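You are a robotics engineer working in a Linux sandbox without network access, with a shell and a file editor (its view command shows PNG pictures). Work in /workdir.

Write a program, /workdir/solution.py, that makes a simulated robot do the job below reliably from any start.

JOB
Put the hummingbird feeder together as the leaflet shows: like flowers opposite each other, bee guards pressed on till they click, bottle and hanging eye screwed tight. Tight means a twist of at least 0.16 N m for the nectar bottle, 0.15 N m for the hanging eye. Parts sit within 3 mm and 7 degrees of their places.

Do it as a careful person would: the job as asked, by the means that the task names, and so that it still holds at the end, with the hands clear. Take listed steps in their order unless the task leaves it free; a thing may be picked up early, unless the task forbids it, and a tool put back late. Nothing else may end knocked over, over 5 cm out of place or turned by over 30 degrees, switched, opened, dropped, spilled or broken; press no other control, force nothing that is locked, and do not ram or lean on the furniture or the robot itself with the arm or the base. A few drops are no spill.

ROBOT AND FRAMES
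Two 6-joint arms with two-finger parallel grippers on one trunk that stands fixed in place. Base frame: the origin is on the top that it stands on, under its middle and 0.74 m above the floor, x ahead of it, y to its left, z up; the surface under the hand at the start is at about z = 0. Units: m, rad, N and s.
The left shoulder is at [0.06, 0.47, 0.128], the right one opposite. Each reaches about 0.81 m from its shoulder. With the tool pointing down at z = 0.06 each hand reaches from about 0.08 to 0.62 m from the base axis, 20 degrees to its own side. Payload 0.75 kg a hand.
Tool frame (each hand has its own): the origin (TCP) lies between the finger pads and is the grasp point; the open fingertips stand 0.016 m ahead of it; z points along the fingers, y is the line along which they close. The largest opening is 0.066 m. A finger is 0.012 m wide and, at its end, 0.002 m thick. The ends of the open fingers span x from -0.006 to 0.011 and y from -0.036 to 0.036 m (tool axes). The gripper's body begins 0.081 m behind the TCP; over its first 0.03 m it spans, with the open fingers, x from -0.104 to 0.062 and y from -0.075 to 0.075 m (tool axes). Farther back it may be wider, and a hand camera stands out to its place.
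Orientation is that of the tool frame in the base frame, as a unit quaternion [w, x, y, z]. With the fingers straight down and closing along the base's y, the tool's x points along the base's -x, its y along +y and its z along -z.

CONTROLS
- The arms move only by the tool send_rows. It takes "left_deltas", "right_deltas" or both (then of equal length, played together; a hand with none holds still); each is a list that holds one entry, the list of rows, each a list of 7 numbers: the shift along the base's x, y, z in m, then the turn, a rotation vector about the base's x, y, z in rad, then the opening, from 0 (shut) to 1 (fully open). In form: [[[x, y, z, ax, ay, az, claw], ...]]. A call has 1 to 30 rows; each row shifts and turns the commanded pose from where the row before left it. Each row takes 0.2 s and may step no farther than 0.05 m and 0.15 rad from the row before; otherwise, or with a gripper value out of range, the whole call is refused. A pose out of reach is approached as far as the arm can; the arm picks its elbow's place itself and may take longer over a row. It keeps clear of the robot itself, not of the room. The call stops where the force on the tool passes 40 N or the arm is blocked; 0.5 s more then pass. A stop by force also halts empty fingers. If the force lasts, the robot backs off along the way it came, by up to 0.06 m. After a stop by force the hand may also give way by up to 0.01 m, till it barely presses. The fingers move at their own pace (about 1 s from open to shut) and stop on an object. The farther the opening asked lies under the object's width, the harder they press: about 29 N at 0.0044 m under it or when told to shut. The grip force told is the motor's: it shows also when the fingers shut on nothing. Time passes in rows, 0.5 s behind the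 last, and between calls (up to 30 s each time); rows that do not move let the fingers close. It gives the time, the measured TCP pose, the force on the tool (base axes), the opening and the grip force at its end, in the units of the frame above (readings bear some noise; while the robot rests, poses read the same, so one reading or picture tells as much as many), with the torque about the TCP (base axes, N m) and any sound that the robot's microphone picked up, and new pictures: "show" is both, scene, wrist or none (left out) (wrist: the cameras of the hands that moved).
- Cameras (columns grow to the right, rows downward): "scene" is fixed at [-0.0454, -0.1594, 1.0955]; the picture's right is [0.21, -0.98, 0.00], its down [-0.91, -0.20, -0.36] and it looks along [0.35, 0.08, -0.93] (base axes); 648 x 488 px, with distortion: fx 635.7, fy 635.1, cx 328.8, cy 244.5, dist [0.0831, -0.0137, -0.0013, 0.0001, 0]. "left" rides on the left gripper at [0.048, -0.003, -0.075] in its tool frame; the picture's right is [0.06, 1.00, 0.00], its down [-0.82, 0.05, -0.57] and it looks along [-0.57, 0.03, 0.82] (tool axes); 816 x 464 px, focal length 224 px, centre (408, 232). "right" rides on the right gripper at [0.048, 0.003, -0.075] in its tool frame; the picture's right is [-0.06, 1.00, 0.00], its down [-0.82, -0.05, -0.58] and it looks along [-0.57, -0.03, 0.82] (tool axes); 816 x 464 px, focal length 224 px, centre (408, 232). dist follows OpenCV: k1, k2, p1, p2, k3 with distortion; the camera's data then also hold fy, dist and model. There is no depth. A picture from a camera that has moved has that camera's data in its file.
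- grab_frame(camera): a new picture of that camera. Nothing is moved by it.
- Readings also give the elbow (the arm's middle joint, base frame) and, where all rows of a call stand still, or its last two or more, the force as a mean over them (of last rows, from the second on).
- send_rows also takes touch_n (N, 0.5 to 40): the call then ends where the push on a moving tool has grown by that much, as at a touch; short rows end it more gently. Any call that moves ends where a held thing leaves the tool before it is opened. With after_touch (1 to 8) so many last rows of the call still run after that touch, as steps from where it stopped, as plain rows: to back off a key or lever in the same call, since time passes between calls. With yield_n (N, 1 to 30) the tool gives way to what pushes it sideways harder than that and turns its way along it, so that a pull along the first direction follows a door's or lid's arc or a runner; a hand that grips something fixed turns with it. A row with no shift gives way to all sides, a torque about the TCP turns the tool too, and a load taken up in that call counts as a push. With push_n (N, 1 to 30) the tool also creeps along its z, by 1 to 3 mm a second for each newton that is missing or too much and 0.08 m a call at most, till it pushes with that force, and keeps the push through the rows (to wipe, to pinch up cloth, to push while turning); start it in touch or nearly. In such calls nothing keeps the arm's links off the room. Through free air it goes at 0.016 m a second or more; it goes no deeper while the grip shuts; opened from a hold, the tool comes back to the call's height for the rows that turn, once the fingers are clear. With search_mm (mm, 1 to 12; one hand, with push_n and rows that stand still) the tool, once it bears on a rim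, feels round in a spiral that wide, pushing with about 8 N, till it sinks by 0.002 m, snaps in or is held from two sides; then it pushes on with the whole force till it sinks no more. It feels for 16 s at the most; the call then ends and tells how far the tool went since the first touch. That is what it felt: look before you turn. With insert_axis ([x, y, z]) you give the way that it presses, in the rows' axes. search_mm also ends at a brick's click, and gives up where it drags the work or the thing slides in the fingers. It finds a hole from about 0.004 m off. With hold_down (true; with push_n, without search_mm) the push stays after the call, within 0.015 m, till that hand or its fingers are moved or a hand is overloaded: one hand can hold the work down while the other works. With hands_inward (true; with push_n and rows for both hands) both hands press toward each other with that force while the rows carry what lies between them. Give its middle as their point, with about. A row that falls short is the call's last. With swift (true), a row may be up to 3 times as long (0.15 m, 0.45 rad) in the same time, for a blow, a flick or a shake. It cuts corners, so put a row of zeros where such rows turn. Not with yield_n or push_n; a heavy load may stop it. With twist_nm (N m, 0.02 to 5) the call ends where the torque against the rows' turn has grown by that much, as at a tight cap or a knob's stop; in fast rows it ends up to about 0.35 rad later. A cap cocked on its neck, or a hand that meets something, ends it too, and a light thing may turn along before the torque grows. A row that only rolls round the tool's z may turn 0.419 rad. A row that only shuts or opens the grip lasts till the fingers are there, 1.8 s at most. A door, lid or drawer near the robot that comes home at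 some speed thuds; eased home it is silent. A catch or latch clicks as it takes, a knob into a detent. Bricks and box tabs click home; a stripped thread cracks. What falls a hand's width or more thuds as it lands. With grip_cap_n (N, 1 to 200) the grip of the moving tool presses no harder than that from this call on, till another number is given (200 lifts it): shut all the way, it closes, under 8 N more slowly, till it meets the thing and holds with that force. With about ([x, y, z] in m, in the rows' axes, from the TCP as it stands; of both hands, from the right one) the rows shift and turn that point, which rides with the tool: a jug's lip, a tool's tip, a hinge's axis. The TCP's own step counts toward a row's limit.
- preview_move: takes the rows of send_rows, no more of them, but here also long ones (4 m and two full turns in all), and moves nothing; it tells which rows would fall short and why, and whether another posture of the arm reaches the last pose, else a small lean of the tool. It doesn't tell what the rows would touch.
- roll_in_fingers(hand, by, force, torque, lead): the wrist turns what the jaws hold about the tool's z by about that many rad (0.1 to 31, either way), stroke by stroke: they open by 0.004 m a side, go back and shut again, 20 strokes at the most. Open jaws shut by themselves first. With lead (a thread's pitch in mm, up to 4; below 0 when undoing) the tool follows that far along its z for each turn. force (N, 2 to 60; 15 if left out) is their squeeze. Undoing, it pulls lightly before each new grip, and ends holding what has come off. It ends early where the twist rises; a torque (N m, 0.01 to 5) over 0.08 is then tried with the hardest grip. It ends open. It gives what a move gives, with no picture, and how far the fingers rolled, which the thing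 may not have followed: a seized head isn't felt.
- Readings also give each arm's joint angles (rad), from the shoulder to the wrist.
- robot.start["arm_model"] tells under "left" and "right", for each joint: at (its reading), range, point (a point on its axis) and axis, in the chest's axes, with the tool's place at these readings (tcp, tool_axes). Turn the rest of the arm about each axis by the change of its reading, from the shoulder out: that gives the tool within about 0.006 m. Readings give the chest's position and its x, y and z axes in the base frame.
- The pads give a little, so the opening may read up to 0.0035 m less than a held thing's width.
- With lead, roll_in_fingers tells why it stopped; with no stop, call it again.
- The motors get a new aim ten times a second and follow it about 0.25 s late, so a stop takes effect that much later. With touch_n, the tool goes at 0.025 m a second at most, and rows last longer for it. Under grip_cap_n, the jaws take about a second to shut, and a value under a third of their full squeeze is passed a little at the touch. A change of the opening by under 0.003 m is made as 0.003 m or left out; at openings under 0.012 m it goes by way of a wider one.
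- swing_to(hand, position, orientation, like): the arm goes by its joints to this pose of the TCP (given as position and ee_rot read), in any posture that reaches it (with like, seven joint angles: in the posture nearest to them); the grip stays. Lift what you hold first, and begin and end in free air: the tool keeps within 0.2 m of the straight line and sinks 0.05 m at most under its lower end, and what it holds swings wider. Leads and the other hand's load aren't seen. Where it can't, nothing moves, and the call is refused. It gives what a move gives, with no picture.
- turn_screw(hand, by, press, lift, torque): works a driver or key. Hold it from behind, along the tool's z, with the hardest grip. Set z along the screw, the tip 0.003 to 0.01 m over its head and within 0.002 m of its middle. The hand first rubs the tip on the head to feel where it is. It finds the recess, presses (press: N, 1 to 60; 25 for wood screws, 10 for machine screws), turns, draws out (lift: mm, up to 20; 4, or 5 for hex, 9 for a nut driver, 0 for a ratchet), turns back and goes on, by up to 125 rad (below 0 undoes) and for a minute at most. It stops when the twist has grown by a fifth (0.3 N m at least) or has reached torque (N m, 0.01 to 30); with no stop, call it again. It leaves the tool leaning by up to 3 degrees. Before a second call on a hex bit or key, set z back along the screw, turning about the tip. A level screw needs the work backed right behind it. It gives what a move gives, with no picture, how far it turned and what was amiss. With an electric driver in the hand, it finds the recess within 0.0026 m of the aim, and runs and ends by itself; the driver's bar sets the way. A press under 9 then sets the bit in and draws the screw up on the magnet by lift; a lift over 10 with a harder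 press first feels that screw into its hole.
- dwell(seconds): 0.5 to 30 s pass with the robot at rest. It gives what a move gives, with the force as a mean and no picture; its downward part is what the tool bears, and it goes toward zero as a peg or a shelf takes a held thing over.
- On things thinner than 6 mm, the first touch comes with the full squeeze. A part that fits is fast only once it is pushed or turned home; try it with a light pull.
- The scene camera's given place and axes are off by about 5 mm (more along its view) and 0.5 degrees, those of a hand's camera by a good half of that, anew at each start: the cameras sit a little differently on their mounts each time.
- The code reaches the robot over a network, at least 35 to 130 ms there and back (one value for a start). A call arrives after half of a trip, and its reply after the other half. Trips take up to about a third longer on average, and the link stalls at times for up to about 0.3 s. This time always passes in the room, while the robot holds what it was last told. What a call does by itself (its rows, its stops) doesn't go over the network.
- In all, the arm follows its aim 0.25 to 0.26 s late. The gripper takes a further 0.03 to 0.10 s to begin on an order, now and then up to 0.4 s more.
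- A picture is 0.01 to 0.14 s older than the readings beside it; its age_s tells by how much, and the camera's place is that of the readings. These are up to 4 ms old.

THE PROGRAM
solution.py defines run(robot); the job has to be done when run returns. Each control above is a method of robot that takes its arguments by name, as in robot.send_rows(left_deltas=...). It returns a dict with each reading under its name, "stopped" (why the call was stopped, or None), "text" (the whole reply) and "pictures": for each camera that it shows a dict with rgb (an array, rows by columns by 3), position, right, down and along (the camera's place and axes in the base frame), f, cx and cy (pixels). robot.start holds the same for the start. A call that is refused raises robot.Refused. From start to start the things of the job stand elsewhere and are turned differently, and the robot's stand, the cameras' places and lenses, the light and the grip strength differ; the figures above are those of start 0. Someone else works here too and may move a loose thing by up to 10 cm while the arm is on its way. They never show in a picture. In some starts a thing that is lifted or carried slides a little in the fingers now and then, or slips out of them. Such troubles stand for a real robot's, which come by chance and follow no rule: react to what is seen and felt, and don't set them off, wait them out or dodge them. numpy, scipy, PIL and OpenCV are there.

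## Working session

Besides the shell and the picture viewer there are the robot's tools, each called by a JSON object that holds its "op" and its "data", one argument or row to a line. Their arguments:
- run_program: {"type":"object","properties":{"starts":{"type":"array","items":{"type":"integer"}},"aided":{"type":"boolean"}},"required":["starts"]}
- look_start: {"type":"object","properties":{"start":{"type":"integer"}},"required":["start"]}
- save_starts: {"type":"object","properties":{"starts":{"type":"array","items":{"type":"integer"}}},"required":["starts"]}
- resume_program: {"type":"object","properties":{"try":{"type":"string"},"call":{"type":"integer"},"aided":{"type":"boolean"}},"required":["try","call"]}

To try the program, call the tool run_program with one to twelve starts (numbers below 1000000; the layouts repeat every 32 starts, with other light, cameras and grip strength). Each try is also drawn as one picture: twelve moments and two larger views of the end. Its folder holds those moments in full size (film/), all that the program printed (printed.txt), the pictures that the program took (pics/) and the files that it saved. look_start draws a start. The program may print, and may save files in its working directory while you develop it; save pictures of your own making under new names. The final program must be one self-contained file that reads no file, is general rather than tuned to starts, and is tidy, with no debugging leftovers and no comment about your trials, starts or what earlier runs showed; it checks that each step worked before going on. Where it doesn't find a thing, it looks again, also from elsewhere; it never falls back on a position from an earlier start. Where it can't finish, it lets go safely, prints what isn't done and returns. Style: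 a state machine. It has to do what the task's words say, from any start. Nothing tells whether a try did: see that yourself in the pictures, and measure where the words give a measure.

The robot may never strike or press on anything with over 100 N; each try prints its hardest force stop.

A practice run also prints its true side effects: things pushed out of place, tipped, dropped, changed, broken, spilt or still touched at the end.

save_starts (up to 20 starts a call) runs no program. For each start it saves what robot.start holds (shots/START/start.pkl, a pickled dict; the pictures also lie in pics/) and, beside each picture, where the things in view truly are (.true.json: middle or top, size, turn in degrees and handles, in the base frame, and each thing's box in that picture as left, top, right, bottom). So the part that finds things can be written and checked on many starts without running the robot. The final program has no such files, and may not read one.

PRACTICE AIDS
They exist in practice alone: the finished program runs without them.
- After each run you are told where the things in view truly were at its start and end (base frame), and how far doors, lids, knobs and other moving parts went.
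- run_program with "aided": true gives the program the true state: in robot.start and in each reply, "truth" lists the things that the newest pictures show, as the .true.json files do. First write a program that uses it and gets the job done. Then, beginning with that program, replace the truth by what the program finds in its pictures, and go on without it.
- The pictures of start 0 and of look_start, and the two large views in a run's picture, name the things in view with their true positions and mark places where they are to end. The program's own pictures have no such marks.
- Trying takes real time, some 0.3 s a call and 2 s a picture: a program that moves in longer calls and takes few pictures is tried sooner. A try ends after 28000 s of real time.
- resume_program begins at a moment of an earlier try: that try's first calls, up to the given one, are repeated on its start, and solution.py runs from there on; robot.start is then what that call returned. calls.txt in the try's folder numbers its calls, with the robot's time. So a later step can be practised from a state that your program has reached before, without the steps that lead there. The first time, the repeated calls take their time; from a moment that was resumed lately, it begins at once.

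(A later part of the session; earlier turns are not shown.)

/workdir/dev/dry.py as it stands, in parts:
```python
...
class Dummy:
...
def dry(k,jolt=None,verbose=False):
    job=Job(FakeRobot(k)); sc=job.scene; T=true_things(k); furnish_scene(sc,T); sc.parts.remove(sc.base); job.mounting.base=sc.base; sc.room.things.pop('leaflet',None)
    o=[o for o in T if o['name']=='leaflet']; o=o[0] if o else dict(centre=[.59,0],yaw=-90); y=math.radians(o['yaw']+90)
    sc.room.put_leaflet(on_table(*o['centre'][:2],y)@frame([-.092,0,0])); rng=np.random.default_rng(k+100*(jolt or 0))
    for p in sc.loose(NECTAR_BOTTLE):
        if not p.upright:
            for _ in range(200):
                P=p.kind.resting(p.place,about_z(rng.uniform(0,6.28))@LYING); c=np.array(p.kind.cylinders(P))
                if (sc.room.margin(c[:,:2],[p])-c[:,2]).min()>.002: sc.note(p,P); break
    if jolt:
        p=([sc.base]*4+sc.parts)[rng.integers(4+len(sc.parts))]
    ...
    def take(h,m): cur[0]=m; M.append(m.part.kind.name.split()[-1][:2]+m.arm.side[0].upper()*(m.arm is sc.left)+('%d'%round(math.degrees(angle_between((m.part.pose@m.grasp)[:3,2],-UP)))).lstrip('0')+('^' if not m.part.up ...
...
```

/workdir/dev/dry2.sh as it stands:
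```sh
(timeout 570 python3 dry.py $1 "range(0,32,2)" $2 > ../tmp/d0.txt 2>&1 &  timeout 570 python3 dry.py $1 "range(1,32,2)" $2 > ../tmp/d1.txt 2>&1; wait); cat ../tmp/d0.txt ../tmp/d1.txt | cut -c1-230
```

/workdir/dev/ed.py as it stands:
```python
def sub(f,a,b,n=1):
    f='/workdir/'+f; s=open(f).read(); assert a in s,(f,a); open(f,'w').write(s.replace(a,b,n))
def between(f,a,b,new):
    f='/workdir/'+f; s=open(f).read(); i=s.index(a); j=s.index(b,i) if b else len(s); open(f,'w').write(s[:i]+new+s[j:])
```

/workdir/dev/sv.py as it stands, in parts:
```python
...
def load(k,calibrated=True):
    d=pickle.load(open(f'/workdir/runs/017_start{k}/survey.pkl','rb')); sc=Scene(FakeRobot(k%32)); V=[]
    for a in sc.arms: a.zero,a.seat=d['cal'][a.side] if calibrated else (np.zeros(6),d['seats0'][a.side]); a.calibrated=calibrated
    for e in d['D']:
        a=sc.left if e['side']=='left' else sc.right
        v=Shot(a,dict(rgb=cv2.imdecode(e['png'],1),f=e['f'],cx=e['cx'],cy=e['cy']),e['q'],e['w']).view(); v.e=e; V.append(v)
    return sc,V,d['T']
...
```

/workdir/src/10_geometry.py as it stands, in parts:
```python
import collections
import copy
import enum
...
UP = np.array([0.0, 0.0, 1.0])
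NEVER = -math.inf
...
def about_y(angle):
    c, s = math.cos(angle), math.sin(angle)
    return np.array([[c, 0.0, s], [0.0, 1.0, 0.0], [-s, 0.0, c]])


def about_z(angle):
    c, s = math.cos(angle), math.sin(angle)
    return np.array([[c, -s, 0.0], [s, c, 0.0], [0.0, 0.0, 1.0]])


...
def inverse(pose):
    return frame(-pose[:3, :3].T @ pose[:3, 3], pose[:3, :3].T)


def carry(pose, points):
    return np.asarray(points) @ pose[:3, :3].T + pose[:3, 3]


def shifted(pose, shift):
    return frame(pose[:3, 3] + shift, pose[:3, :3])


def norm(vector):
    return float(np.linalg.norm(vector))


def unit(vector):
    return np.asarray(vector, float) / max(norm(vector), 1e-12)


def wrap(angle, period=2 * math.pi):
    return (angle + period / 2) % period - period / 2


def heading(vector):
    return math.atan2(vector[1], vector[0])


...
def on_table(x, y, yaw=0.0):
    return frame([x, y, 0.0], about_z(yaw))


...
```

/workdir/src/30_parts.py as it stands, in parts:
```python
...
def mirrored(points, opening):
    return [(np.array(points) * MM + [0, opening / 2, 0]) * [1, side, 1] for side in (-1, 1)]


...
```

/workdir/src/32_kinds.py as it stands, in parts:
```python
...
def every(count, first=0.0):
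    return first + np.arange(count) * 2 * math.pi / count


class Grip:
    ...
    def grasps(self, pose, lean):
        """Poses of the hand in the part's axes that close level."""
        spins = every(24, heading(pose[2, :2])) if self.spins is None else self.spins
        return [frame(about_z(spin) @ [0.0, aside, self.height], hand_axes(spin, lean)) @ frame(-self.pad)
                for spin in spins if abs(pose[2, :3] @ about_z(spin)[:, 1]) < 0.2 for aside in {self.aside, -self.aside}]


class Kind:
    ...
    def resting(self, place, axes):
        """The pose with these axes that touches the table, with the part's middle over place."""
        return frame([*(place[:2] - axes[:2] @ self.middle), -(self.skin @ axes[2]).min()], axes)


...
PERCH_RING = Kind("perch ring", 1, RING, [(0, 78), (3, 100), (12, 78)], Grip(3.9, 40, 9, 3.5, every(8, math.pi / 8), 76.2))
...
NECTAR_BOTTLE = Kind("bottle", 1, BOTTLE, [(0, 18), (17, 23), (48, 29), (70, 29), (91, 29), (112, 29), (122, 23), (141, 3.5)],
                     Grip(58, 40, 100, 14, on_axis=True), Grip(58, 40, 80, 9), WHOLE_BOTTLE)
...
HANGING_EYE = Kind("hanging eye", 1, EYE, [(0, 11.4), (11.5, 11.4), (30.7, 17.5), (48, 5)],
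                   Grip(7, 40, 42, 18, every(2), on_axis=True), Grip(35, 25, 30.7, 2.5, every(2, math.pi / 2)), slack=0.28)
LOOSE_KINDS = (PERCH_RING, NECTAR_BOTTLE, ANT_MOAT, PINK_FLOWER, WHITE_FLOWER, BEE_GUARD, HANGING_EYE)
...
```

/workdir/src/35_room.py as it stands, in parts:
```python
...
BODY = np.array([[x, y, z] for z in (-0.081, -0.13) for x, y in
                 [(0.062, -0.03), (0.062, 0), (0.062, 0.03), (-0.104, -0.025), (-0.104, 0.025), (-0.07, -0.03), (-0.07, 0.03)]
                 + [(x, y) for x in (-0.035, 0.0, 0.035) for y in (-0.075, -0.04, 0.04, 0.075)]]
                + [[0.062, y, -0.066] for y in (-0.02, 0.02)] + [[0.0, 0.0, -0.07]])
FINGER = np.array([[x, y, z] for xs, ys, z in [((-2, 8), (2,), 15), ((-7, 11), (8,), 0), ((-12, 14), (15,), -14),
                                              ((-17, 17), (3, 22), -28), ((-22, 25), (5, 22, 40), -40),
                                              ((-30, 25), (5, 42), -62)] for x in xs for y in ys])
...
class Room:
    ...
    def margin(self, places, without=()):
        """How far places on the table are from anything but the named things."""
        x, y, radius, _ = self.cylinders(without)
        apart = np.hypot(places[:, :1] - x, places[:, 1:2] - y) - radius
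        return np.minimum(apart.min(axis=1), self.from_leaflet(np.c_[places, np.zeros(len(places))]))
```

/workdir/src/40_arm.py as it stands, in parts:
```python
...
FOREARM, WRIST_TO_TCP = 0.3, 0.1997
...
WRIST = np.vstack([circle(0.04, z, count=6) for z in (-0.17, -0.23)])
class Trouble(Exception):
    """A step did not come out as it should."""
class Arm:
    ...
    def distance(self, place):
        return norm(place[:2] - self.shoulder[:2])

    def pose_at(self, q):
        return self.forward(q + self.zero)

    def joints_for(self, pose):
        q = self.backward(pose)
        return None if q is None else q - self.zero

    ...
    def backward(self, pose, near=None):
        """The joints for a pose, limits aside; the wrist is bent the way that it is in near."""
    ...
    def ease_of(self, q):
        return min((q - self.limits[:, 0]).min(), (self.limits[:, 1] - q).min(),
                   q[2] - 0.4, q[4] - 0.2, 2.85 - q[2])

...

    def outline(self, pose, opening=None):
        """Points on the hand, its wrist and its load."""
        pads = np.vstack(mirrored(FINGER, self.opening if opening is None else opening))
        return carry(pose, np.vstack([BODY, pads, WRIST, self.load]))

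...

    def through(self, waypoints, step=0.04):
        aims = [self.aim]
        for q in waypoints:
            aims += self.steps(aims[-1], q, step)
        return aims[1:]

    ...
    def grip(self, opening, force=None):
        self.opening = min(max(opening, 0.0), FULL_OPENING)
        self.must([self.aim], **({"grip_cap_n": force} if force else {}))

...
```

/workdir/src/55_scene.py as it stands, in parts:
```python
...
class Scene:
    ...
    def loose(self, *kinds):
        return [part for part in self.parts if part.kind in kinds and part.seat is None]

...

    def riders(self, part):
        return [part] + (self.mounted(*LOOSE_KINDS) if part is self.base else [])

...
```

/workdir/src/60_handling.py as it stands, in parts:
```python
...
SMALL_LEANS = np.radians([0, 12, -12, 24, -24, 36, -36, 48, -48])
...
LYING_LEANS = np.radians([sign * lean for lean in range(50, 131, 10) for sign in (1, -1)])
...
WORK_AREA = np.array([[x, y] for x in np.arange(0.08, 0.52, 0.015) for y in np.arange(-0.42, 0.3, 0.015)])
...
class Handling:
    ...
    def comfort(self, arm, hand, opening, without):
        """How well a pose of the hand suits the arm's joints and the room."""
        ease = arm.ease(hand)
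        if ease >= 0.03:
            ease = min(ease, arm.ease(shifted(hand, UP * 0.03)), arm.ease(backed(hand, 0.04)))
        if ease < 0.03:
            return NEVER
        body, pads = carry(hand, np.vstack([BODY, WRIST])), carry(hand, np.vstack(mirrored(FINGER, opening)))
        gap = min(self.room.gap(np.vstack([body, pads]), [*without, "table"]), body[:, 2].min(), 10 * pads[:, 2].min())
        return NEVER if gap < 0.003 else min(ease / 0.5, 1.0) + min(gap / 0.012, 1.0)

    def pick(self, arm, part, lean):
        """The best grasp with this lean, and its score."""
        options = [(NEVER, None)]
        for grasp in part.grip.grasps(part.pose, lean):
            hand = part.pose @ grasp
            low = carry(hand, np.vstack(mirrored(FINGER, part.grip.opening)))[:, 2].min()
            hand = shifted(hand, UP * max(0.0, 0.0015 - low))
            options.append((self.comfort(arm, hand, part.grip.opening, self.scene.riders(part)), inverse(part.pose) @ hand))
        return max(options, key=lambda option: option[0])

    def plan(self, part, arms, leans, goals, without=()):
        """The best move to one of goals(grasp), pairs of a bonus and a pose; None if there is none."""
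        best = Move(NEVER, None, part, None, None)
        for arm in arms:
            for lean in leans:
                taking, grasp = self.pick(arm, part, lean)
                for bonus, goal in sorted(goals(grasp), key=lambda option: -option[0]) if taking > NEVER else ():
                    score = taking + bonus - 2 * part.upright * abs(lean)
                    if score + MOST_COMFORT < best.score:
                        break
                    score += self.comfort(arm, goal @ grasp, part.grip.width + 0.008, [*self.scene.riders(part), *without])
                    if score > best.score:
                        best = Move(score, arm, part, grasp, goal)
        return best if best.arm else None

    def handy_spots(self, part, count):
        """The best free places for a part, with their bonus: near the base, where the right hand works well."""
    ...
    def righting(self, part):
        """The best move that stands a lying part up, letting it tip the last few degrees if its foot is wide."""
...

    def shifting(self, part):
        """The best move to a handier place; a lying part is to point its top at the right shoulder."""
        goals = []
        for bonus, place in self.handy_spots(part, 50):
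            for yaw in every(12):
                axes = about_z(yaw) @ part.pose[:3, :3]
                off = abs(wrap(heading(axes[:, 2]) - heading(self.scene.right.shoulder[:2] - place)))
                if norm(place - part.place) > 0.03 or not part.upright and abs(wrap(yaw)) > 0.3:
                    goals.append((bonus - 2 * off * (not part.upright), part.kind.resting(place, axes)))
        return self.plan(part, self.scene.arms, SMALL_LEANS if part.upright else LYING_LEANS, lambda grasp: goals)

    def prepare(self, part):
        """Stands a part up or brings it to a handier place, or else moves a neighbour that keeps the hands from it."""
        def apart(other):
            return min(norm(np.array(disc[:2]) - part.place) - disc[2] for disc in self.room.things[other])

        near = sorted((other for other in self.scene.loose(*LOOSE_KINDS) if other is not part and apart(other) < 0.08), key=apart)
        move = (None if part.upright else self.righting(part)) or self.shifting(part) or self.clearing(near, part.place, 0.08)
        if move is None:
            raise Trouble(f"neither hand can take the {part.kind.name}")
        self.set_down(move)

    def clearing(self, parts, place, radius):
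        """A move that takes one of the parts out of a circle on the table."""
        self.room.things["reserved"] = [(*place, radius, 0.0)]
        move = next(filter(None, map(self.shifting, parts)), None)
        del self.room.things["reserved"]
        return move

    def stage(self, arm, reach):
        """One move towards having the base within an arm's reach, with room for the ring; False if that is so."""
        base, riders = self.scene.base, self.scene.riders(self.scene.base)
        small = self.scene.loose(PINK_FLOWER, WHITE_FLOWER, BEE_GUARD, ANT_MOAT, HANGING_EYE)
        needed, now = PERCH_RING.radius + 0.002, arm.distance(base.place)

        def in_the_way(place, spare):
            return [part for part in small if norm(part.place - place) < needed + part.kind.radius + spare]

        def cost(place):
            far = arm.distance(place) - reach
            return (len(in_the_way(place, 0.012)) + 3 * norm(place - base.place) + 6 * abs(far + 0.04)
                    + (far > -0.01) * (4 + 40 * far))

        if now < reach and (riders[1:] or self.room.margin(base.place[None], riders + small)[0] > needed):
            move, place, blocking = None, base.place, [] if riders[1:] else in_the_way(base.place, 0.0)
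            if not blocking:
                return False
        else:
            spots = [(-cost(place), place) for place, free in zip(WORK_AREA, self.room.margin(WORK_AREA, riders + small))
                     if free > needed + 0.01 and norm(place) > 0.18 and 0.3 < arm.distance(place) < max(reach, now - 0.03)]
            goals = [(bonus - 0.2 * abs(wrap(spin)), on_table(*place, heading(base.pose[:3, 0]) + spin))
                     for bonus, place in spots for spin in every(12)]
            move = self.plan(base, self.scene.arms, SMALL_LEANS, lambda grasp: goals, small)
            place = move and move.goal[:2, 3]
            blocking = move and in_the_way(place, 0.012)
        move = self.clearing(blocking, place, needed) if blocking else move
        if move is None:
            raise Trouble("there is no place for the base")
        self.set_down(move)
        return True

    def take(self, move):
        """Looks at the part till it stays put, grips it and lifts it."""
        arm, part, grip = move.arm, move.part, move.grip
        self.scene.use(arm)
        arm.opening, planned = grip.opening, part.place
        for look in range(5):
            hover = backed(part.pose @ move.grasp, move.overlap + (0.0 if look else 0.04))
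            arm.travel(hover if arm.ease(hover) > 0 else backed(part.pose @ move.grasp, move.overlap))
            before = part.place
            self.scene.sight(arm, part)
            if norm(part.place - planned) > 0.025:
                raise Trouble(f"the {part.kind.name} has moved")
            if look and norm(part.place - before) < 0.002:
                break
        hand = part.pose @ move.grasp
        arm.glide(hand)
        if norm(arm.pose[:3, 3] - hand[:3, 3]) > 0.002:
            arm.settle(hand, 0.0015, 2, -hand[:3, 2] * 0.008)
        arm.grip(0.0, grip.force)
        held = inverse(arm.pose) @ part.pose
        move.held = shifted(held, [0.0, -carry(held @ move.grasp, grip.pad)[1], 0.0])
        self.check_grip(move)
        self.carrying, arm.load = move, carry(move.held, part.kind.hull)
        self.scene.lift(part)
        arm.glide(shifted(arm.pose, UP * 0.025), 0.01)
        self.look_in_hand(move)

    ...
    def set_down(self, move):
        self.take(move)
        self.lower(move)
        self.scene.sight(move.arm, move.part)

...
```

```bash
cd /workdir/dev; export OMP_NUM_THREADS=1; python3 - <<'EOF'
from ed import *
F='src/60_handling.py'
sub(F,'[(*place, radius, 0.0)]','[(*place, radius, -1.0)]')
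sub(F,'''        body, pads = carry(hand, np.vstack([BODY, WRIST])), carry(hand, np.vstack(mirrored(FINGER, opening)))
''','''        body, pads = arm.body(hand), carry(hand, np.vstack(mirrored(FINGER, opening)))
''')
between(F,'    def shifting(self, part):','    def prepare(self','''    def shifting(self, part):
        """The best move to a handier place; a lying part is to lie so that the right hand can stand it up."""
        goals = []
        for bonus, place in self.handy_spots(part, 50 if part.upright else 20):
            for yaw in every(12):
                goal = part.kind.resting(place, about_z(yaw) @ part.pose[:3, :3])
                if not part.upright:
                    with self.scene.supposing(part, goal):
                        chance = max(self.pick(self.scene.right, part, lean)[0] for lean in np.radians([55, -55]))
                    goals.append((bonus + max(chance, -3.0), goal))
                elif norm(place - part.place) > 0.03:
                    goals.append((bonus, goal))
        return self.plan(part, self.scene.arms, SMALL_LEANS if part.upright else LYING_LEANS, lambda grasp: goals)

''')
between(F,'    def stage(self','    def take(self','''    def stage(self, arm, reach):
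        """One move towards having the base within an arm's reach, with room for the ring; False if that is so."""
        base, riders = self.scene.base, self.scene.riders(self.scene.base)
        movable = [part for part in self.scene.loose(*LOOSE_KINDS) if part.kind is not PERCH_RING]
        needed, now = PERCH_RING.radius + 0.002, arm.distance(base.place)

        def in_the_way(place, spare):
            return [part for part in movable if self.apart(part, place) < needed + spare]

        def cost(place):
            far = arm.distance(place) - reach
            crowd = sum(1 + (part.kind is NECTAR_BOTTLE) for part in in_the_way(place, 0.012))
            return crowd + 0.3 * len(in_the_way(place, 0.03)) + 4 * norm(place - base.place) + 6 * abs(far + 0.04) + (far > -0.01) * (4 + 40 * far)

        if now < reach and (riders[1:] or self.room.margin(base.place[None], riders + movable)[0] > needed):
            move, place, blocking = None, base.place, [] if riders[1:] else in_the_way(base.place, 0.0)
            if not blocking:
                return False
        else:
            spots = [(-cost(place), place) for place, free in zip(WORK_AREA, self.room.margin(WORK_AREA, riders + movable))
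                     if free > needed + 0.01 and norm(place) > 0.18 and 0.3 < arm.distance(place) < max(reach, now - 0.03)]
            goals = [(bonus - 0.2 * abs(wrap(spin)), on_table(*place, heading(base.pose[:3, 0]) + spin))
                     for bonus, place in spots for spin in every(12)]
            move = self.plan(base, self.scene.arms, SMALL_LEANS, lambda grasp: goals, movable)
            place = move and move.goal[:2, 3]
            blocking = move and in_the_way(place, 0.012)
        move = self.clearing(blocking, place, needed) if blocking else move
        if move is None:
            raise Trouble("there is no place for the base")
        self.set_down(move)
        return True

''')
between(F,'    def prepare(self','        move = (None if part','''    def apart(self, part, place):
        """How far a part is from a place on the table."""
        return min(norm(place - disc[:2]) - disc[2] for disc in self.room.things[part])

    def prepare(self, part):
        """Stands a part up or brings it to a handier place, or else moves a neighbour that keeps the hands from it."""
        near = [other for other in self.scene.loose(*LOOSE_KINDS) if other is not part and self.apart(other, part.place) < 0.08]
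        near.sort(key=lambda other: self.apart(other, part.place))
''')
sub('src/55_scene.py','''    def riders(self, part):''','''    @contextlib.contextmanager
    def supposing(self, part, pose):
        real, part.pose = part.pose, pose
        yield
        part.pose = real

    def riders(self, part):''')
sub('src/10_geometry.py','import copy','import contextlib\nimport copy')
F='src/40_arm.py'
between(F,'    def outline(self','    def through(self','''    def body(self, pose):
        """Points on the hand without its fingers, on the wrist and under the forearm."""
        wrist, q = pose[:3, 3] - WRIST_TO_TCP * pose[:3, 2], self.backward(pose)
        forearm = UP if q is None else -about_z(self.sense * q[0]) @ about_y(q[1] + q[2])[:, 2]
        return np.vstack([carry(pose, np.vstack([BODY, WRIST])), wrist - UP * 0.035 + np.outer([0.07, 0.13, 0.19], forearm)])

    def outline(self, pose):
        """Points on the arm, its fingers and its load."""
        return np.vstack([self.body(pose), carry(pose, np.vstack(mirrored(FINGER, self.opening) + [self.load]))])

    def detours(self, start, goal):
        """Lists of joint waypoints between two postures, the more direct ones first."""
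        def lifted(q, height, homeward):
            pose = self.pose_at(q)
            result = self.joints_for(shifted(pose, UP * height + homeward * unit((self.home - pose)[:3, 3] * [1, 1, 0])))
            return q - [0, 2 * height, 0, 0, 0, 0] if result is None or self.ease_of(result) < 0 else result

        yield []
        for detour in [(0.03, 0), (0.06, 0), (0.1, 0), (0.04, 0.06), (0.15, 0), (0.08, 0.12), (0.22, 0), (0.16, 0.16)]:
            first, last = lifted(start, *detour), lifted(goal, *detour)
            yield from ([first], [last], [first, last])
        chance = np.random.default_rng(0)
        for _ in range(150):
            first, last = (lifted(end, chance.uniform(0.02, 0.12), 0.0) for end in (start, goal))
            via = first + chance.uniform() * (last - first) + chance.normal(0, [0.25, 0.3, 0.3, 0, 0.2, 0.5]) - [0, 0.25, 0, 0, 0, 0]
            if self.ease_of(via) > 0:
                yield [first, via, last]

    def route(self, goal):
        """Joint waypoints to the goal that keep clear of things, as direct as may be."""
        def gap(q):
            return self.room.gap(self.outline(self.pose_at(q)))

        start = self.joints
        ends, best = (gap(start), gap(goal)), (-1.0, [goal])
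        for vias in self.detours(start, goal):
            path = [start] + vias + [goal]
            samples = np.vstack([np.linspace(a, b, 3 + int(np.abs(b - a).max() / 0.06)) for a, b in zip(path, path[1:])])
            slack = min(gap(q) - min(0.03, *(end - 0.002 + 0.05 * norm(q - at) for end, at in zip(ends, (start, goal))))
                        for q in samples)
            if slack >= 0:
                return path[1:]
            best = max(best, (slack, path[1:]), key=lambda option: option[0])
        if best[0] < -0.02:
            raise Trouble(f"the {self.side} arm has no free way")
        return best[1]

''')
sub('dev/dry.py','centre=[.59,0]','centre=[.62,0]')
EOF
time bash dry2.sh [0] 16
```

```text
2 0 12 2s riL fl> ba> TROUBLE neither hand can take the bottle base [ 0.47 -0.39]
16 0 17 9s fl> riL gu> ba> gu12 bo35^ ey39^
18 0 17 10s riL ba> bo21> flL> bo46^ ey39^
20 0 18 9s riL fl> baL> bo1> fl12 bo46^ mo12> eyL24^
24 0 18 10s riL fl> ba> flL> fl12 bo25^ eyL26> ey39^
moves 15.9375 18
1 0 18 11s fl12> ey26> riL ey44> ba> bo5^ ey39^
5 0 17 8s gu> riL mo> ba12> bo45^ eyL19^
7 0 10 1s riL ba> TROUBLE no loose bee guard is to be seen base [ 0.185 -0.045]
15 0 17 9s riL ba24> bo35^ mo12> eyL26> ey39^
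17 0 17 9s riL fl> mo> ba> bo35^ ey39^
21 0 17 12s ey14> riL ey34> ba> fl24 bo25^ ey39^
23 0 17 10s riL gu> baL> fl12 flL> bo35^ ey19^
29 0 17 8s riL fl> fl> ba> fl12 gu12 bo35^ eyL24^
moves 15.75 18
real	2m33.625s
user	4m59.269s
sys	0m0.240s
```

```bash
cd /workdir/dev; export OMP_NUM_THREADS=1; python3 - <<'EOF'
from ed import *
F='src/60_handling.py'
between('src/55_scene.py','    @contextlib.contextmanager','    def riders(self','')
sub('src/10_geometry.py','import contextlib\n','')
between(F,'    def pick(self','    def plan(self','''    def pick(self, arm, part, pose, lean):
        """The score of the best grasp with this lean of a part at this pose, and that grasp."""
        options = [(NEVER, None)]
        for grasp in part.grip.grasps(pose, lean):
            hand = pose @ grasp
            low = carry(hand, np.vstack(mirrored(FINGER, part.grip.opening)))[:, 2].min()
            hand = shifted(hand, UP * max(0.0, 0.0015 - low))
            options.append((self.comfort(arm, hand, part.grip.opening, self.scene.riders(part)), inverse(pose) @ hand))
        return max(options, key=lambda option: option[0])

''')
sub(F,'self.pick(arm, part, lean)\n','self.pick(arm, part, part.pose, lean)\n')
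sub(F,'''                    with self.scene.supposing(part, goal):
                        chance = max(self.pick(self.scene.right, part, lean)[0] for lean in np.radians([55, -55]))
''','''                    chance = max(self.pick(self.scene.right, part, goal, lean)[0] for lean in np.radians([55, -55]))
''')
sub(F,'''        move = next(filter(None, map(self.shifting, parts)), None)
''','''        moves = (part.kind is HANGING_EYE and not part.upright and self.righting(part) or self.shifting(part) for part in parts)
        move = next(filter(None, moves), None)
''')
sub(F,'''            crowd = sum(1 + (part.kind is NECTAR_BOTTLE) for part in in_the_way(place, 0.012))
            return crowd + 0.3 * len(in_the_way(place, 0.03)) + 4 * norm(place - base.place) + 6 * abs(far + 0.04) + (far > -0.01) * (4 + 40 * far)
''','''            crowd = len(in_the_way(place, 0.012)) + 0.3 * len(in_the_way(place, 0.03))
            crowd += any(part.kind is NECTAR_BOTTLE for part in in_the_way(place, 0.04))
            return crowd + 5 * norm(place - base.place) + 6 * abs(far + 0.04) + (far > -0.01) * (4 + 40 * far)
''')
EOF
python3 dry.py [0] [1,2,21,15] 0; cd ..; bash dev/build.sh full
```

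```text
1 0 17 9s fl12> ey26> riL ey39^ ba> bo5^
2 0 12 2s riL fl> ba> TROUBLE neither hand can take the bottle base [ 0.47 -0.39]
21 0 16 12s ey14> riL ey39^ ba> fl24 bo25^
15 0 17 9s riL ba24> bo25^ mo12> eyL26> ey39^
moves 15.5 17
```

{"op": "run_program", "data": {
  "starts": [3,7,13,28],
  "aided": true
}}

```text
start 3: the program ran to its end; ended at 705 s after 436 calls; force stops 0; side effects: none; picture: runs/019_start3/film.png
truly, at the start (base frame, m): feeder base middle [0.262, -0.038, 0.028], turned 84.0 degrees; perch ring middle [0.123, 0.201, 0.006], turned -166.0 degrees; white flower middle [0.159, -0.228, 0.006], turned -76.0 degrees; pink flower middle [0.344, -0.382, 0.006], turned -97.0 degrees; white flower middle [0.246, -0.253, 0.006], turned 80.0 degrees; pink flower middle [0.251, -0.425, 0.006], turned -172.0 degrees; ant moat middle [0.423, -0.421, 0.009], turned -88.0 degrees; bee guard middle [0.008, -0.261, 0.007], turned -98.0 degrees; bee guard middle [-0.004, -0.211, 0.007], turned -33.0 degrees; bee guard middle [0.245, -0.482, 0.007], turned 123.0 degrees; bee guard middle [0.374, -0.138, 0.007], turned 55.0 degrees; nectar bottle middle [0.368, -0.287, 0.076], turned -78.0 degrees; hanging eye middle [0.34, 0.158, 0.008], turned 52.0 degrees; bottle holder middle [0.368, -0.287, 0.009], turned -78.0 degrees
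truly, at the end (base frame, m): feeder base middle [0.245, -0.074, 0.028], turned 74.0 degrees; perch ring middle [0.244, -0.074, 0.018], turned -16.0 degrees; white flower middle [0.291, -0.049, 0.04], turned -104.0 degrees; pink flower middle [0.271, -0.121, 0.04], turned -40.0 degrees; white flower middle [0.198, -0.1, 0.04], turned 175.0 degrees; pink flower middle [0.219, -0.029, 0.04], turned -82.0 degrees; ant moat middle [0.245, -0.074, 0.165], turned -161.0 degrees; bee guard middle [0.292, -0.048, 0.054], turned -171.0 degrees; bee guard middle [0.22, -0.028, 0.054], turned -23.0 degrees; bee guard middle [0.271, -0.12, 0.054], turned 52.0 degrees; bee guard middle [0.199, -0.1, 0.054], turned -103.0 degrees; nectar bottle middle [0.245, -0.074, 0.105], turned 97.0 degrees; hanging eye middle [0.178, -0.235, 0.024], turned 44.0 degrees; bottle holder middle [0.368, -0.287, 0.009], turned -78.0 degrees; leaflet middle [0.564, -0.032, 0.133], turned -95.0 degrees
EYE: the left arm was stopped: out of reach
EYE: the left arm was stopped: out of reach
RECOVER: swing_to was refused: it found no way there; nothing moved
RECOVER: swing_to was refused: it found no way there; nothing moved
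RECOVER: swing_to was refused: it found no way there; nothing moved
RECOVER: swing_to was refused: it found no way there; nothing moved
RECOVER: swing_to was refused: it found no way there; nothing moved
RECOVER: swing_to was refused: it found no way there; nothing moved
RECOVER: swing_to was refused: it found no way there; nothing moved
The hands did not get home: swing_to was refused: it found no way there; nothing moved
Not done: hanging eye.

start 7: the program ran to its end; ended at 888 s after 495 calls; force stops 0; side effects: none; picture: runs/019_start7/film.png
truly, at the start (base frame, m): feeder base middle [0.187, -0.019, 0.028], turned 73.0 degrees; perch ring middle [0.194, 0.284, 0.006], turned 74.0 degrees; white flower middle [0.283, -0.158, 0.006], turned -127.0 degrees; pink flower middle [0.269, -0.241, 0.006], turned -83.0 degrees; white flower middle [0.394, -0.029, 0.006], turned -22.0 degrees; pink flower middle [0.431, -0.317, 0.006], turned 166.0 degrees; ant moat middle [0.42, -0.46, 0.009], turned 129.0 degrees; bee guard middle [0.303, -0.498, 0.007], turned -87.0 degrees; bee guard middle [0.212, -0.352, 0.007], turned -72.0 degrees; bee guard middle [0.267, -0.359, 0.007], turned -130.0 degrees; nectar bottle middle [0.039, -0.219, 0.029], turned -170.0 degrees; hanging eye middle [0.409, 0.095, 0.008], turned 9.0 degrees; bottle holder middle [0.385, -0.24, 0.009], turned -90.0 degrees
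truly, at the end (base frame, m): feeder base middle [0.168, -0.062, 0.028], turned 73.0 degrees; perch ring middle [0.168, -0.063, 0.018], turned 118.0 degrees; white flower middle [0.144, -0.016, 0.04], turned -116.0 degrees; pink flower middle [0.214, -0.036, 0.04], turned 154.0 degrees; white flower middle [0.194, -0.108, 0.04], turned 1.0 degrees; pink flower middle [0.122, -0.088, 0.04], turned -99.0 degrees; ant moat middle [0.42, -0.46, 0.009], turned 129.0 degrees; bee guard middle [0.143, -0.015, 0.054], turned 36.0 degrees; bee guard middle [0.193, -0.109, 0.054], turned -161.0 degrees; bee guard middle [0.122, -0.087, 0.054], turned 50.0 degrees; bee guard middle [0.235, -0.006, 0.007], turned 171.0 degrees; nectar bottle middle [0.039, -0.219, 0.029], turned -170.0 degrees; hanging eye middle [0.409, 0.095, 0.008], turned 9.0 degrees; bottle holder middle [0.385, -0.24, 0.009], turned -90.0 degrees
GUARDS: the bee guard does not sit on its place
GUARDS: no loose bee guard is to be seen
GUARDS: no loose bee guard is to be seen
GUARDS: no loose bee guard is to be seen
GUARDS: no loose bee guard is to be seen
GUARDS: no loose bee guard is to be seen
GUARDS: no loose bee guard is to be seen
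Not done: bottle, ant moat, bee guard, hanging eye.

start 13: the program ran to its end; ended at 1192 s after 704 calls; force stops 0; side effects: none; picture: runs/019_start13/film.png
truly, at the start (base frame, m): feeder base middle [0.26, -0.034, 0.028], turned 87.0 degrees; perch ring middle [0.272, 0.291, 0.006], turned 58.0 degrees; white flower middle [0.246, -0.31, 0.006], turned 156.0 degrees; pink flower middle [0.241, -0.377, 0.006], turned -158.0 degrees; white flower middle [0.126, 0.023, 0.006], turned 158.0 degrees; pink flower middle [0.059, -0.271, 0.006], turned -79.0 degrees; ant moat middle [0.412, -0.055, 0.009], turned -73.0 degrees; bee guard middle [0.088, -0.133, 0.007], turned 150.0 degrees; bee guard middle [0.37, -0.262, 0.007], turned -133.0 degrees; bee guard middle [0.34, -0.355, 0.007], turned 111.0 degrees; bee guard middle [0.087, -0.2, 0.007], turned 61.0 degrees; nectar bottle middle [0.438, -0.387, 0.029], turned 128.0 degrees; hanging eye middle [0.404, 0.101, 0.008], turned -172.0 degrees; bottle holder middle [0.385, -0.19, 0.009], turned -90.0 degrees; leaflet middle [0.575, -0.011, 0.133], turned -90.0 degrees
truly, at the end (base frame, m): feeder base middle [0.206, -0.103, 0.028], turned 83.0 degrees; perch ring middle [0.207, -0.103, 0.018], turned 173.0 degrees; white flower middle [0.248, -0.07, 0.04], turned 164.0 degrees; pink flower middle [0.174, -0.062, 0.04], turned -74.0 degrees; white flower middle [0.165, -0.135, 0.04], turned 31.0 degrees; pink flower middle [0.239, -0.144, 0.04], turned 143.0 degrees; ant moat middle [0.206, -0.104, 0.165], turned 11.0 degrees; bee guard middle [0.174, -0.061, 0.054], turned -85.0 degrees; bee guard middle [0.164, -0.135, 0.054], turned 0.0 degrees; bee guard middle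 [0.248, -0.07, 0.054], turned 158.0 degrees; bee guard middle [0.239, -0.145, 0.054], turned 14.0 degrees; nectar bottle middle [0.206, -0.103, 0.105], turned 103.0 degrees; hanging eye middle [0.206, -0.103, 0.19], turned -88.0 degrees; bottle holder middle [0.385, -0.19, 0.009], turned -90.0 degrees
BOTTLE: the right arm was stopped: stopped in row 5 (right hand): the held thing left the tool; the commanded pose is now the measured one
BOTTLE: the bottle is not screwed tight
EYE: the fingers do not hold the hanging eye rightly
EYE: neither hand can take the hanging eye
EYE: neither hand can take the hanging eye
EYE: neither hand can take the hanging eye
EYE: neither hand can take the hanging eye
EYE: neither hand can take the hanging eye
EYE: neither hand can take the hanging eye
Not done: hanging eye.

start 28: the program ran to its end; ended at 1010 s after 598 calls; force stops 5, the hardest at 40 N; side effects: none; picture: runs/019_start28/film.png
truly, at the start (base frame, m): feeder base middle [0.285, -0.036, 0.028], turned -75.0 degrees; perch ring middle [0.287, 0.302, 0.006], turned -119.0 degrees; white flower middle [0.279, -0.171, 0.006], turned 62.0 degrees; pink flower middle [0.094, -0.238, 0.006], turned 85.0 degrees; white flower middle [0.172, -0.27, 0.006], turned -61.0 degrees; pink flower middle [0.117, -0.024, 0.006], turned -135.0 degrees; ant moat middle [0.35, -0.448, 0.009], turned 28.0 degrees; bee guard middle [0.285, -0.246, 0.007], turned 133.0 degrees; bee guard middle [0.205, -0.216, 0.007], turned 154.0 degrees; bee guard middle [0.026, -0.244, 0.007], turned 122.0 degrees; bee guard middle [0.413, -0.352, 0.007], turned -2.0 degrees; nectar bottle middle [0.513, -0.407, 0.029], turned -137.0 degrees; hanging eye middle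 [0.427, 0.028, 0.008], turned -33.0 degrees; bottle holder middle [0.385, -0.24, 0.009], turned -90.0 degrees
truly, at the end (base frame, m): feeder base middle [0.267, -0.09, 0.028], turned -72.0 degrees; perch ring middle [0.267, -0.09, 0.018], turned 18.0 degrees; white flower middle [0.22, -0.066, 0.04], turned 135.0 degrees; pink flower middle [0.292, -0.043, 0.04], turned 74.0 degrees; white flower middle [0.314, -0.115, 0.04], turned -162.0 degrees; pink flower middle [0.244, -0.138, 0.04], turned -67.0 degrees; ant moat middle [0.35, -0.448, 0.009], turned 28.0 degrees; bee guard middle [0.294, -0.108, 0.049], turned 63.0 degrees; bee guard middle [0.292, -0.043, 0.054], turned -139.0 degrees; bee guard middle [0.314, -0.115, 0.054], turned -16.0 degrees; bee guard middle [0.413, -0.352, 0.007], turned -2.0 degrees; nectar bottle middle [0.513, -0.407, 0.029], turned -137.0 degrees; hanging eye middle [0.427, 0.028, 0.008], turned -33.0 degrees; bottle holder middle [0.385, -0.24, 0.009], turned -90.0 degrees
FLOWERS: the white flower is not where it was
GUARDS: the bee guard does not sit on its place
GUARDS: a bee guard has not clicked
GUARDS: a bee guard has not clicked
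GUARDS: a bee guard has not clicked
GUARDS: a bee guard has not clicked
GUARDS: a bee guard has not clicked
GUARDS: a bee guard has not clicked
Not done: bottle, ant moat, bee guard, hanging eye.
```

```bash
cd /workdir; for s in 7 28; do echo == $s; grep -n -A400 'TAKE bee' runs/019_start$s/log.txt | grep -v 'bear\|calibr' | cut -d- -f2- | head -90 | cut -c1-170; done
```

```text
== 7
353.2] -> [ 192.2 -109.3   55. ] tilts 0 0
#180      fit yellow 0.97/32 [ 0.5 -0.4 -0.1] [ 0.  -0.  -3.2]
#180   seen [ 211.2 -353.7] T(212 -352 z0 yaw-72 tilt0)
#182      fit yellow 0.98/41 [-0.6  0.5 -0.4] [ 0.  -0.  -1.2]
#182   seen [ 210.6 -353.2] T(212 -352 z0 yaw-72 tilt0)
#186      fit yellow 0.71/21 [ 0.7  0.7 -0.5] [ 0.1 -0.2 -0. ]
#186   held [-1.8  0.3 -1.1] w 0.0149 18.4 T(211 -353 z26 yaw-72 tilt1)
#188      fit yellow 0.95/21 [ 0.4 -0.3 -0.9] [-0.3 -0.2  0. ]
#188      fit base 0.99/161 [-0.3  0.2 -0.7] [0.3 0.2 0.1]
#188      fit spout 0.84/32 [ 0.2 -0.2  0. ] [ 0.  0. -0.]
#190     settled 2 [0.4 0.4 0.3]
#191   in [-0.   0.3 -5. ] [0.9 1.7 6. ]
#191   let go [ 192.4 -109.2   49. ] [0.9 1.7 6. ]
#194      fit yellow 0.57/42 [ 0.3 -0.  -0.4] [0.1 0.4 0.3]
#194   ON bee guard T(193 -108 z48 yaw-162 tilt0) T(169 -60 z0 yaw72 tilt0)
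#197      fit base 0.99/163 [0.2 0.6 1.4] [ 0.3  0.1 -0. ]
#198     settled 1 [ 0.2 -0.6  0.7]
#201    ! heard: snap
359.8] -> [122.1 -86.3  55. ] tilts 0 0
#205      fit yellow 0.91/33 [-0.2 -0.6 -0.1] [ 0.  -0.   2.7]
#205   seen [ 265.9 -360.3] T(267 -359 z0 yaw-130 tilt0)
#207      fit yellow 1.00/41 [-0.6  0.6 -0.4] [ 0.  -0.  -0.2]
#207   seen [ 265.3 -359.8] T(267 -359 z0 yaw-130 tilt0)
#211      fit yellow 0.75/20 [ 0.9  0.8 -0.5] [ 0.2 -0.3  0. ]
#211   held [-1.8  0.1 -0.3] w 0.0145 16.5 T(268 -359 z27 yaw-130 tilt0)
#213      fit yellow 0.95/21 [-0.1 -0.4 -0.2] [-0.   0.1 -0. ]
#213      fit base 0.99/152 [-1.2  0.7 -0.9] [ 0.2 -0.3  0.1]
#213      fit spout 0.59/32 [-0.4 -0.2  0.1] [ 0. -0.  0.]
#218     settled 5 [-0.3 -0.5 -0.1]
#219   in [-0.7 -0.1 -4.4] [1.5 3.7 5.3]
#219   let go [119.6 -86.   49.5] [1.5 3.7 5.3]
#222      fit yellow 0.86/42 [-0.8 -0.9  0.5] [ 0.6  0.8 -1.3]
#222   ON bee guard T(122 -84 z48 yaw48 tilt0) T(169 -61 z0 yaw72 tilt0)
#225      fit base 0.99/160 [ 0.3 -0.7  1.5] [ 0.1 -0.2  0.3]
#227     settled 2 [-0.3  0.1 -0. ]
#230    ! heard: snap
496.6] -> [143.  -16.3  55. ] tilts 0 0
#234      fit yellow 0.97/32 [-0.2 -0.7 -0.1] [-0.  -0.   0.2]
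#234   seen [ 302.9 -497.4] T(303 -498 z0 yaw-87 tilt0)
#236      fit yellow 0.95/41 [-0.3  0.1 -0.4] [-0.  -0.  -1.8]
#236   seen [ 302.6 -497.3] T(303 -498 z0 yaw-87 tilt0)
#238     settled 1 [-0.3  0.8 -1.3]
#241      fit yellow 0.95/20 [ 0.6  0.3 -0.5] [-0.  -0.2 -0. ]
#241   held [-1.3  0.4 -1.1] w 0.0149 16.6 T(305 -497 z27 yaw-87 tilt0)
#243      fit yellow 1.00/20 [-0.1  0.  -0.2] [ 0.1  0.  -0. ]
#243      fit base 0.99/158 [-0.6  0.8  0.5] [-0.3 -0.1  0.4]
#243      fit spout 0.63/19 [ 0.  -0.2 -0. ] [0. 0. 0.]
#247     settled 4 [-0.5 -0.1  0.3]
#248   in [-0.8  0.3 -3.5] [0.3 3.5 4.7]
#248   let go [141.3 -15.3  51.8] [0.3 3.5 4.7]
#251      fit yellow 0.90/42 [-0.9  0.6  0.1] [ 0.6 -0.4 -0.7]
#251   ON bee guard T(144 -15 z48 yaw35 tilt0) T(168 -62 z0 yaw73 tilt0)
#254      fit base 0.99/162 [-0.3 -0.7  1.4] [-0.3 -0.1  0.5]
#256     settled 2 [-0.3  0.4  1.5]
#259    ! heard: snap
135. ] -> [212.  -37.2  55. ] tilts 0 0
#263      fit yellow 1.00/32 [-1.3  4.3 -0.1] [ 0.  -0.   0.3]
#263   seen [  42.4 -130.7] T(44 -129 z0 yaw-106 tilt0)
#265      fit yellow 1.00/41 [ 0.4  0.7 -0.3] [ 0.  -0.   0.6]
#265   seen [  42.9 -130. ] T(44 -129 z0 yaw-106 tilt0)
#267     settled 1 [ 0.3 -0.2 -0. ]
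#270      fit yellow 1.00/21 [-0.2  0.4  0.6] [-0.2  0.   0. ]
#270   held [-0.5  0.3 -1.1] w 0.0149 16.8 T(43 -129 z26 yaw-107 tilt0)
#272      fit yellow 0.90/21 [ 0.4  0.  -0.7] [ 0.2 -0.3 -0. ]
#272      fit base 1.00/140 [ 2.   1.  -1.1] [-0.2  0.3 -0.2]
#272      fit spout 0.56/32 [0.3 0.2 0. ] [-0.  0.  0.]
#274     settled 2 [ 0.   0.3 -1.2]
#277   in [ 1.7  1.7 -2.5] [ 2.5  3.3 14.7]
#277   let go [216.4 -34.3  51.1] [ 2.5  3.3 14.7]
#280      fit yellow 0.00/42 [0. 0. 0.] [0. 0. 0.]
#280 TROUBLE the bee guard does not sit on its place
#310 survey bas(162 -63) bot(38 -223 lying) ant(419 -457) han(397 95 lying)
#316 survey bas(166 -62) bot(38 -223 lying) ant(419 -461) han(397 95 lying)
#316 TROUBLE no loose bee guard is to be seen
#345 survey bas(165 -63) bot(39 -222 lying) ant(420 -457) han(401 93 lying)
#351 survey bas(167 -62) bot(37 -221 lying) ant(419 -461) han(401 93 lying)
#351 TROUBLE no loose bee guard is to be seen
#380 survey bas(165 -63) bot(38 -223 lying) ant(420 -457) han(404 98 lying)
#386 survey bas(164 -63) bot(37 -222 lying) ant(419 -461) han(404 98 lying)
#386 TROUBLE no loose bee guard is to be seen
#415 survey bas(165 -63) bot(39 -223 lying) ant(419 -458) han(397 94 lying)
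#421 survey bas(167 -62) bot(36 -222 lying) ant(419 -461) han(397 94 lying)
#421 TROUBLE no loose bee guard is to be seen
#450 survey bas(164 -64) bot(39 -224 lying) ant(421 -456) han(405 94 lying)
#456 survey bas(164 -63) bot(39 -224 lying) ant(419 -462) han(405 94 lying)
#456 TROUBLE no loose bee guard is to be seen
#485 survey bas(161 -62) bot(34 -226 lying) ant(420 -458) han(396 96 lying)
#491 survey bas(161 -62) bot(37 -221 lying) ant(418 -461) han(396 96 lying)
#491 TROUBLE no loose bee guard is to be seen
#495 end 187.023880068
== 28
242.5] -> [ 321.5 -117.7   55. ] tilts 0 0
#230      fit yellow 1.00/32 [ 0.2  1.8 -0.1] [ 0.  -0.  -0.2]
#230   seen [  29.6 -240.7] T(26 -244 z0 yaw122 tilt0)
#232      fit yellow 0.98/42 [-0.   0.1 -0.1] [ 0.  -0.  -4.2]
#232   seen [  29.6 -240.6] T(26 -244 z0 yaw122 tilt0)
#236      fit yellow 1.00/22 [-0.4  0.7 -1. ] [0.4 0.  0. ]
#236   held [-1.4  0.2 -0.4] w 0.0146 15.9 T(24 -244 z26 yaw123 tilt0)
#238      fit yellow 0.55/22 [ 0.5 -0.2 -0.1] [-0. -0.  0.]
#238      fit base 1.00/165 [ 0.8 -0.2  2.2] [-0.1  0.1  0. ]
#238      fit spout 0.80/30 [ 0.4 -0.2  0. ] [ 0.  0. -0.]
#241     settled 3 [ 0.3  0.3 -0.1]
#242   in [ 0.3  0.4 -4.1] [1.6 2.9 6. ]
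#242   let go [ 323.2 -117.6   53.1] [1.6 2.9 6. ]
#245      fit yellow 0.40/43 [0.4 0.2 0.3] [-0.3  0.5 -0.1]
#245 TROUBLE the bee guard does not sit on its place
#275 survey bas(279 -98) bot(515 -408 lying) ant(353 -451) bee(209 -215) bee(414 -354) bee(287 -246) han(432 28 lying)
#281 survey bas(276 -93) bot(514 -408 lying) ant(350 -448) bee(414 -354) bee(287 -246) bee(209 -215) han(432 28 lying)
215.7] -> [301.9 -47.6  55. ] tilts 0 0
#283      fit yellow 1.00/33 [ 0.5  0.5 -0.1] [ 0.  -0.  -2.5]
#283   seen [ 209.6 -215.2] T(205 -216 z0 yaw154 tilt0)
#285      fit yellow 1.00/41 [ 0.4  0.1 -0.3] [ 0.  -0.  -1.8]
#285   seen [ 210.1 -215.1] T(205 -216 z0 yaw154 tilt0)
#289      fit yellow 1.00/21 [ 0.2  0.4 -0.7] [-0.  -0.2 -0. ]
#289   held [-2.   0.4 -0.4] w 0.0143 17.4 T(204 -219 z24 yaw154 tilt0)
#291      fit yellow 0.90/21 [ 0.3  0.2 -0.5] [ 0.1 -0.1  0. ]
#291      fit base 0.85/170 [0.5 0.6 1.4] [-0.   0.   0.2]
#291      fit spout 0.62/32 [0.1 0.8 0.1] [-0.  0.  0.]
#293     settled 2 [0.3 0.3 0.2]
#294   in [ 0.9 -0.  -3.3] [2.  4.  6.2]
#294   let go [303.2 -46.1  53.2] [2.  4.  6.2]
#297      fit yellow 0.67/43 [0.2 0.9 0.2] [0.4 0.7 1.3]
#297   ON bee guard T(298 -46 z48 yaw-141 tilt0) T(272 -92 z0 yaw-74 tilt0)
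#300      fit base 0.82/175 [0.1 0.  0.6] [ 0.1  0.  -1.2]
#302     settled 2 [-0.2  0.3  0.3]
#306    ! heard: snap
246.5] -> [ 322.2 -118.4   55. ] tilts 0 0
#310      fit yellow 0.94/32 [ 0.8  0.6 -0.1] [-0.  -0.   2.9]
#310   seen [ 288.7 -245.9] T(285 -246 z0 yaw133 tilt0)
#312      fit yellow 1.00/42 [ 0.4  0.2 -0.3] [-0.  -0.  -1.6]
#312   seen [ 289.1 -245.7] T(285 -246 z0 yaw133 tilt0)
#316      fit yellow 1.00/22 [ 0.4  0.3 -0.8] [-0.  -0.3  0. ]
#316   held [-0.5  0.3 -0.2] w 0.0148 20.5 T(284 -246 z27 yaw134 tilt1)
#318      fit yellow 0.82/22 [ 0.4 -0.2 -0. ] [-0. -0.  0.]
#318      fit base 0.91/146 [-0.4 -0.7  1.3] [-0.1  0.1  0.7]
#318      fit spout 0.00/33 [0. 0. 0.] [0. 0. 0.]
#319     settled 1 [-0.2 -0.6  0.7]
#321    ! heard: snap
#323   in [ 1.4  2.5 -2.4] [ 2.7  3.1 22.3]
#323   let go [ 323.6 -116.    53.8] [ 2.7  3.1 22.3]
#326      fit yellow 0.43/44 [0.7 1.1 0.3] [-1.3  0.9  0.3]
#326   ON bee guard T(319 -117 z46 yaw-16 tilt0) T(273 -92 z0 yaw-73 tilt0)
#329      fit base 1.00/162 [1.1 0.6 1.7] [-0.1  0.1  0.5]
#330     settled 1 [-0.1  0.2 -0.7]
#337    ! stopped in row 1 (right hand): the force on the tool passed its limit at 40 N (the readings are from after the stop); the commanded pose is now the measured one
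#340 TROUBLE a bee guard has not clicked
#370 survey bas(279 -92) bot(516 -407 lying) ant(350 -448) bee(415 -353) han(433 28 lying)
#376 survey bas(277 -92) bot(516 -407 lying) ant(350 -448) bee(415 -353) han(433 28 lying)
#379      fit base 1.00/159 [-0.1  0.5  1.8] [-0.1  0.2  0.3]
#381     settled 2 [-0.7 -0.3  0.3]
#388    ! stopped in row 1 (right hand): the force on the tool passed its limit at 40 N (the readings are from after the stop); the commanded pose is now the measured one
#391 TROUBLE a bee guard has not clicked
#420 survey bas(279 -90) bot(515 -408 lying) ant(349 -449) bee(414 -353) han(432 28 lying)
#426 survey bas(278 -90) bot(515 -408 lying) ant(350 -448) bee(414 -353) han(432 28 lying)
#429      fit base 0.99/169 [0.2 0.2 1.6] [-0.1  0.2  0.3]
#431     settled 2 [-0.9  0.2 -0.9]
#438    ! stopped in row 1 (right hand): the force on the tool passed its limit at 40 N (the readings are from after the stop); the commanded pose is now the measured one
#441 TROUBLE a bee guard has not clicked
#471 survey bas(278 -90) bot(515 -409 lying) ant(350 -448) bee(415 -353) han(431 25 lying)
#477 survey bas(277 -91) bot(515 -407 lying) ant(350 -448) bee(415 -353) han(431 25 lying)
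#480      fit base 1.00/168 [-0.3  0.3  1.8] [-0.1  0.1  0.4]
#482     settled 2 [ 0.2  0.1 -0.6]
#490    ! stopped in row 1 (right hand): the force on the tool passed its limit at 40 N (the readings are from after the stop); the commanded pose is now the measured one
#491 TROUBLE a bee guard has not clicked
#521 survey bas(278 -89) bot(516 -408 lying) ant(350 -448) bee(414 -353) han(433 28 lying)
#527 survey bas(277 -91) bot(516 -408 lying) ant(350 -448) bee(414 -353) han(433 28 lying)
#530      fit base 1.00/163 [0.  0.2 1.9] [-0.1  0.1  0.3]
#532     settled 2 [-0.2 -0.3 -0.3]
#541 TROUBLE a bee guard has not clicked
#570 survey bas(275 -90) bot(517 -410 lying) ant(350 -447) bee(414 -354) han(431 25 lying)
#576 survey bas(277 -91) bot(517 -410 lying) ant(349 -448) bee(414 -354) han(431 25 lying)
#579      fit base 0.81/170 [ 0.6  0.1 -0. ] [-0.  0. -1.]
#583     settled 4 [-0.1 -0.8  1.5]
#590    ! stopped in row 1 (right hand): the force on the tool passed its limit at 40 N (the readings are from after the stop); the commanded pose is now the measured one
#593 TROUBLE a bee guard has not clicked
#598 end 212.200147914
```

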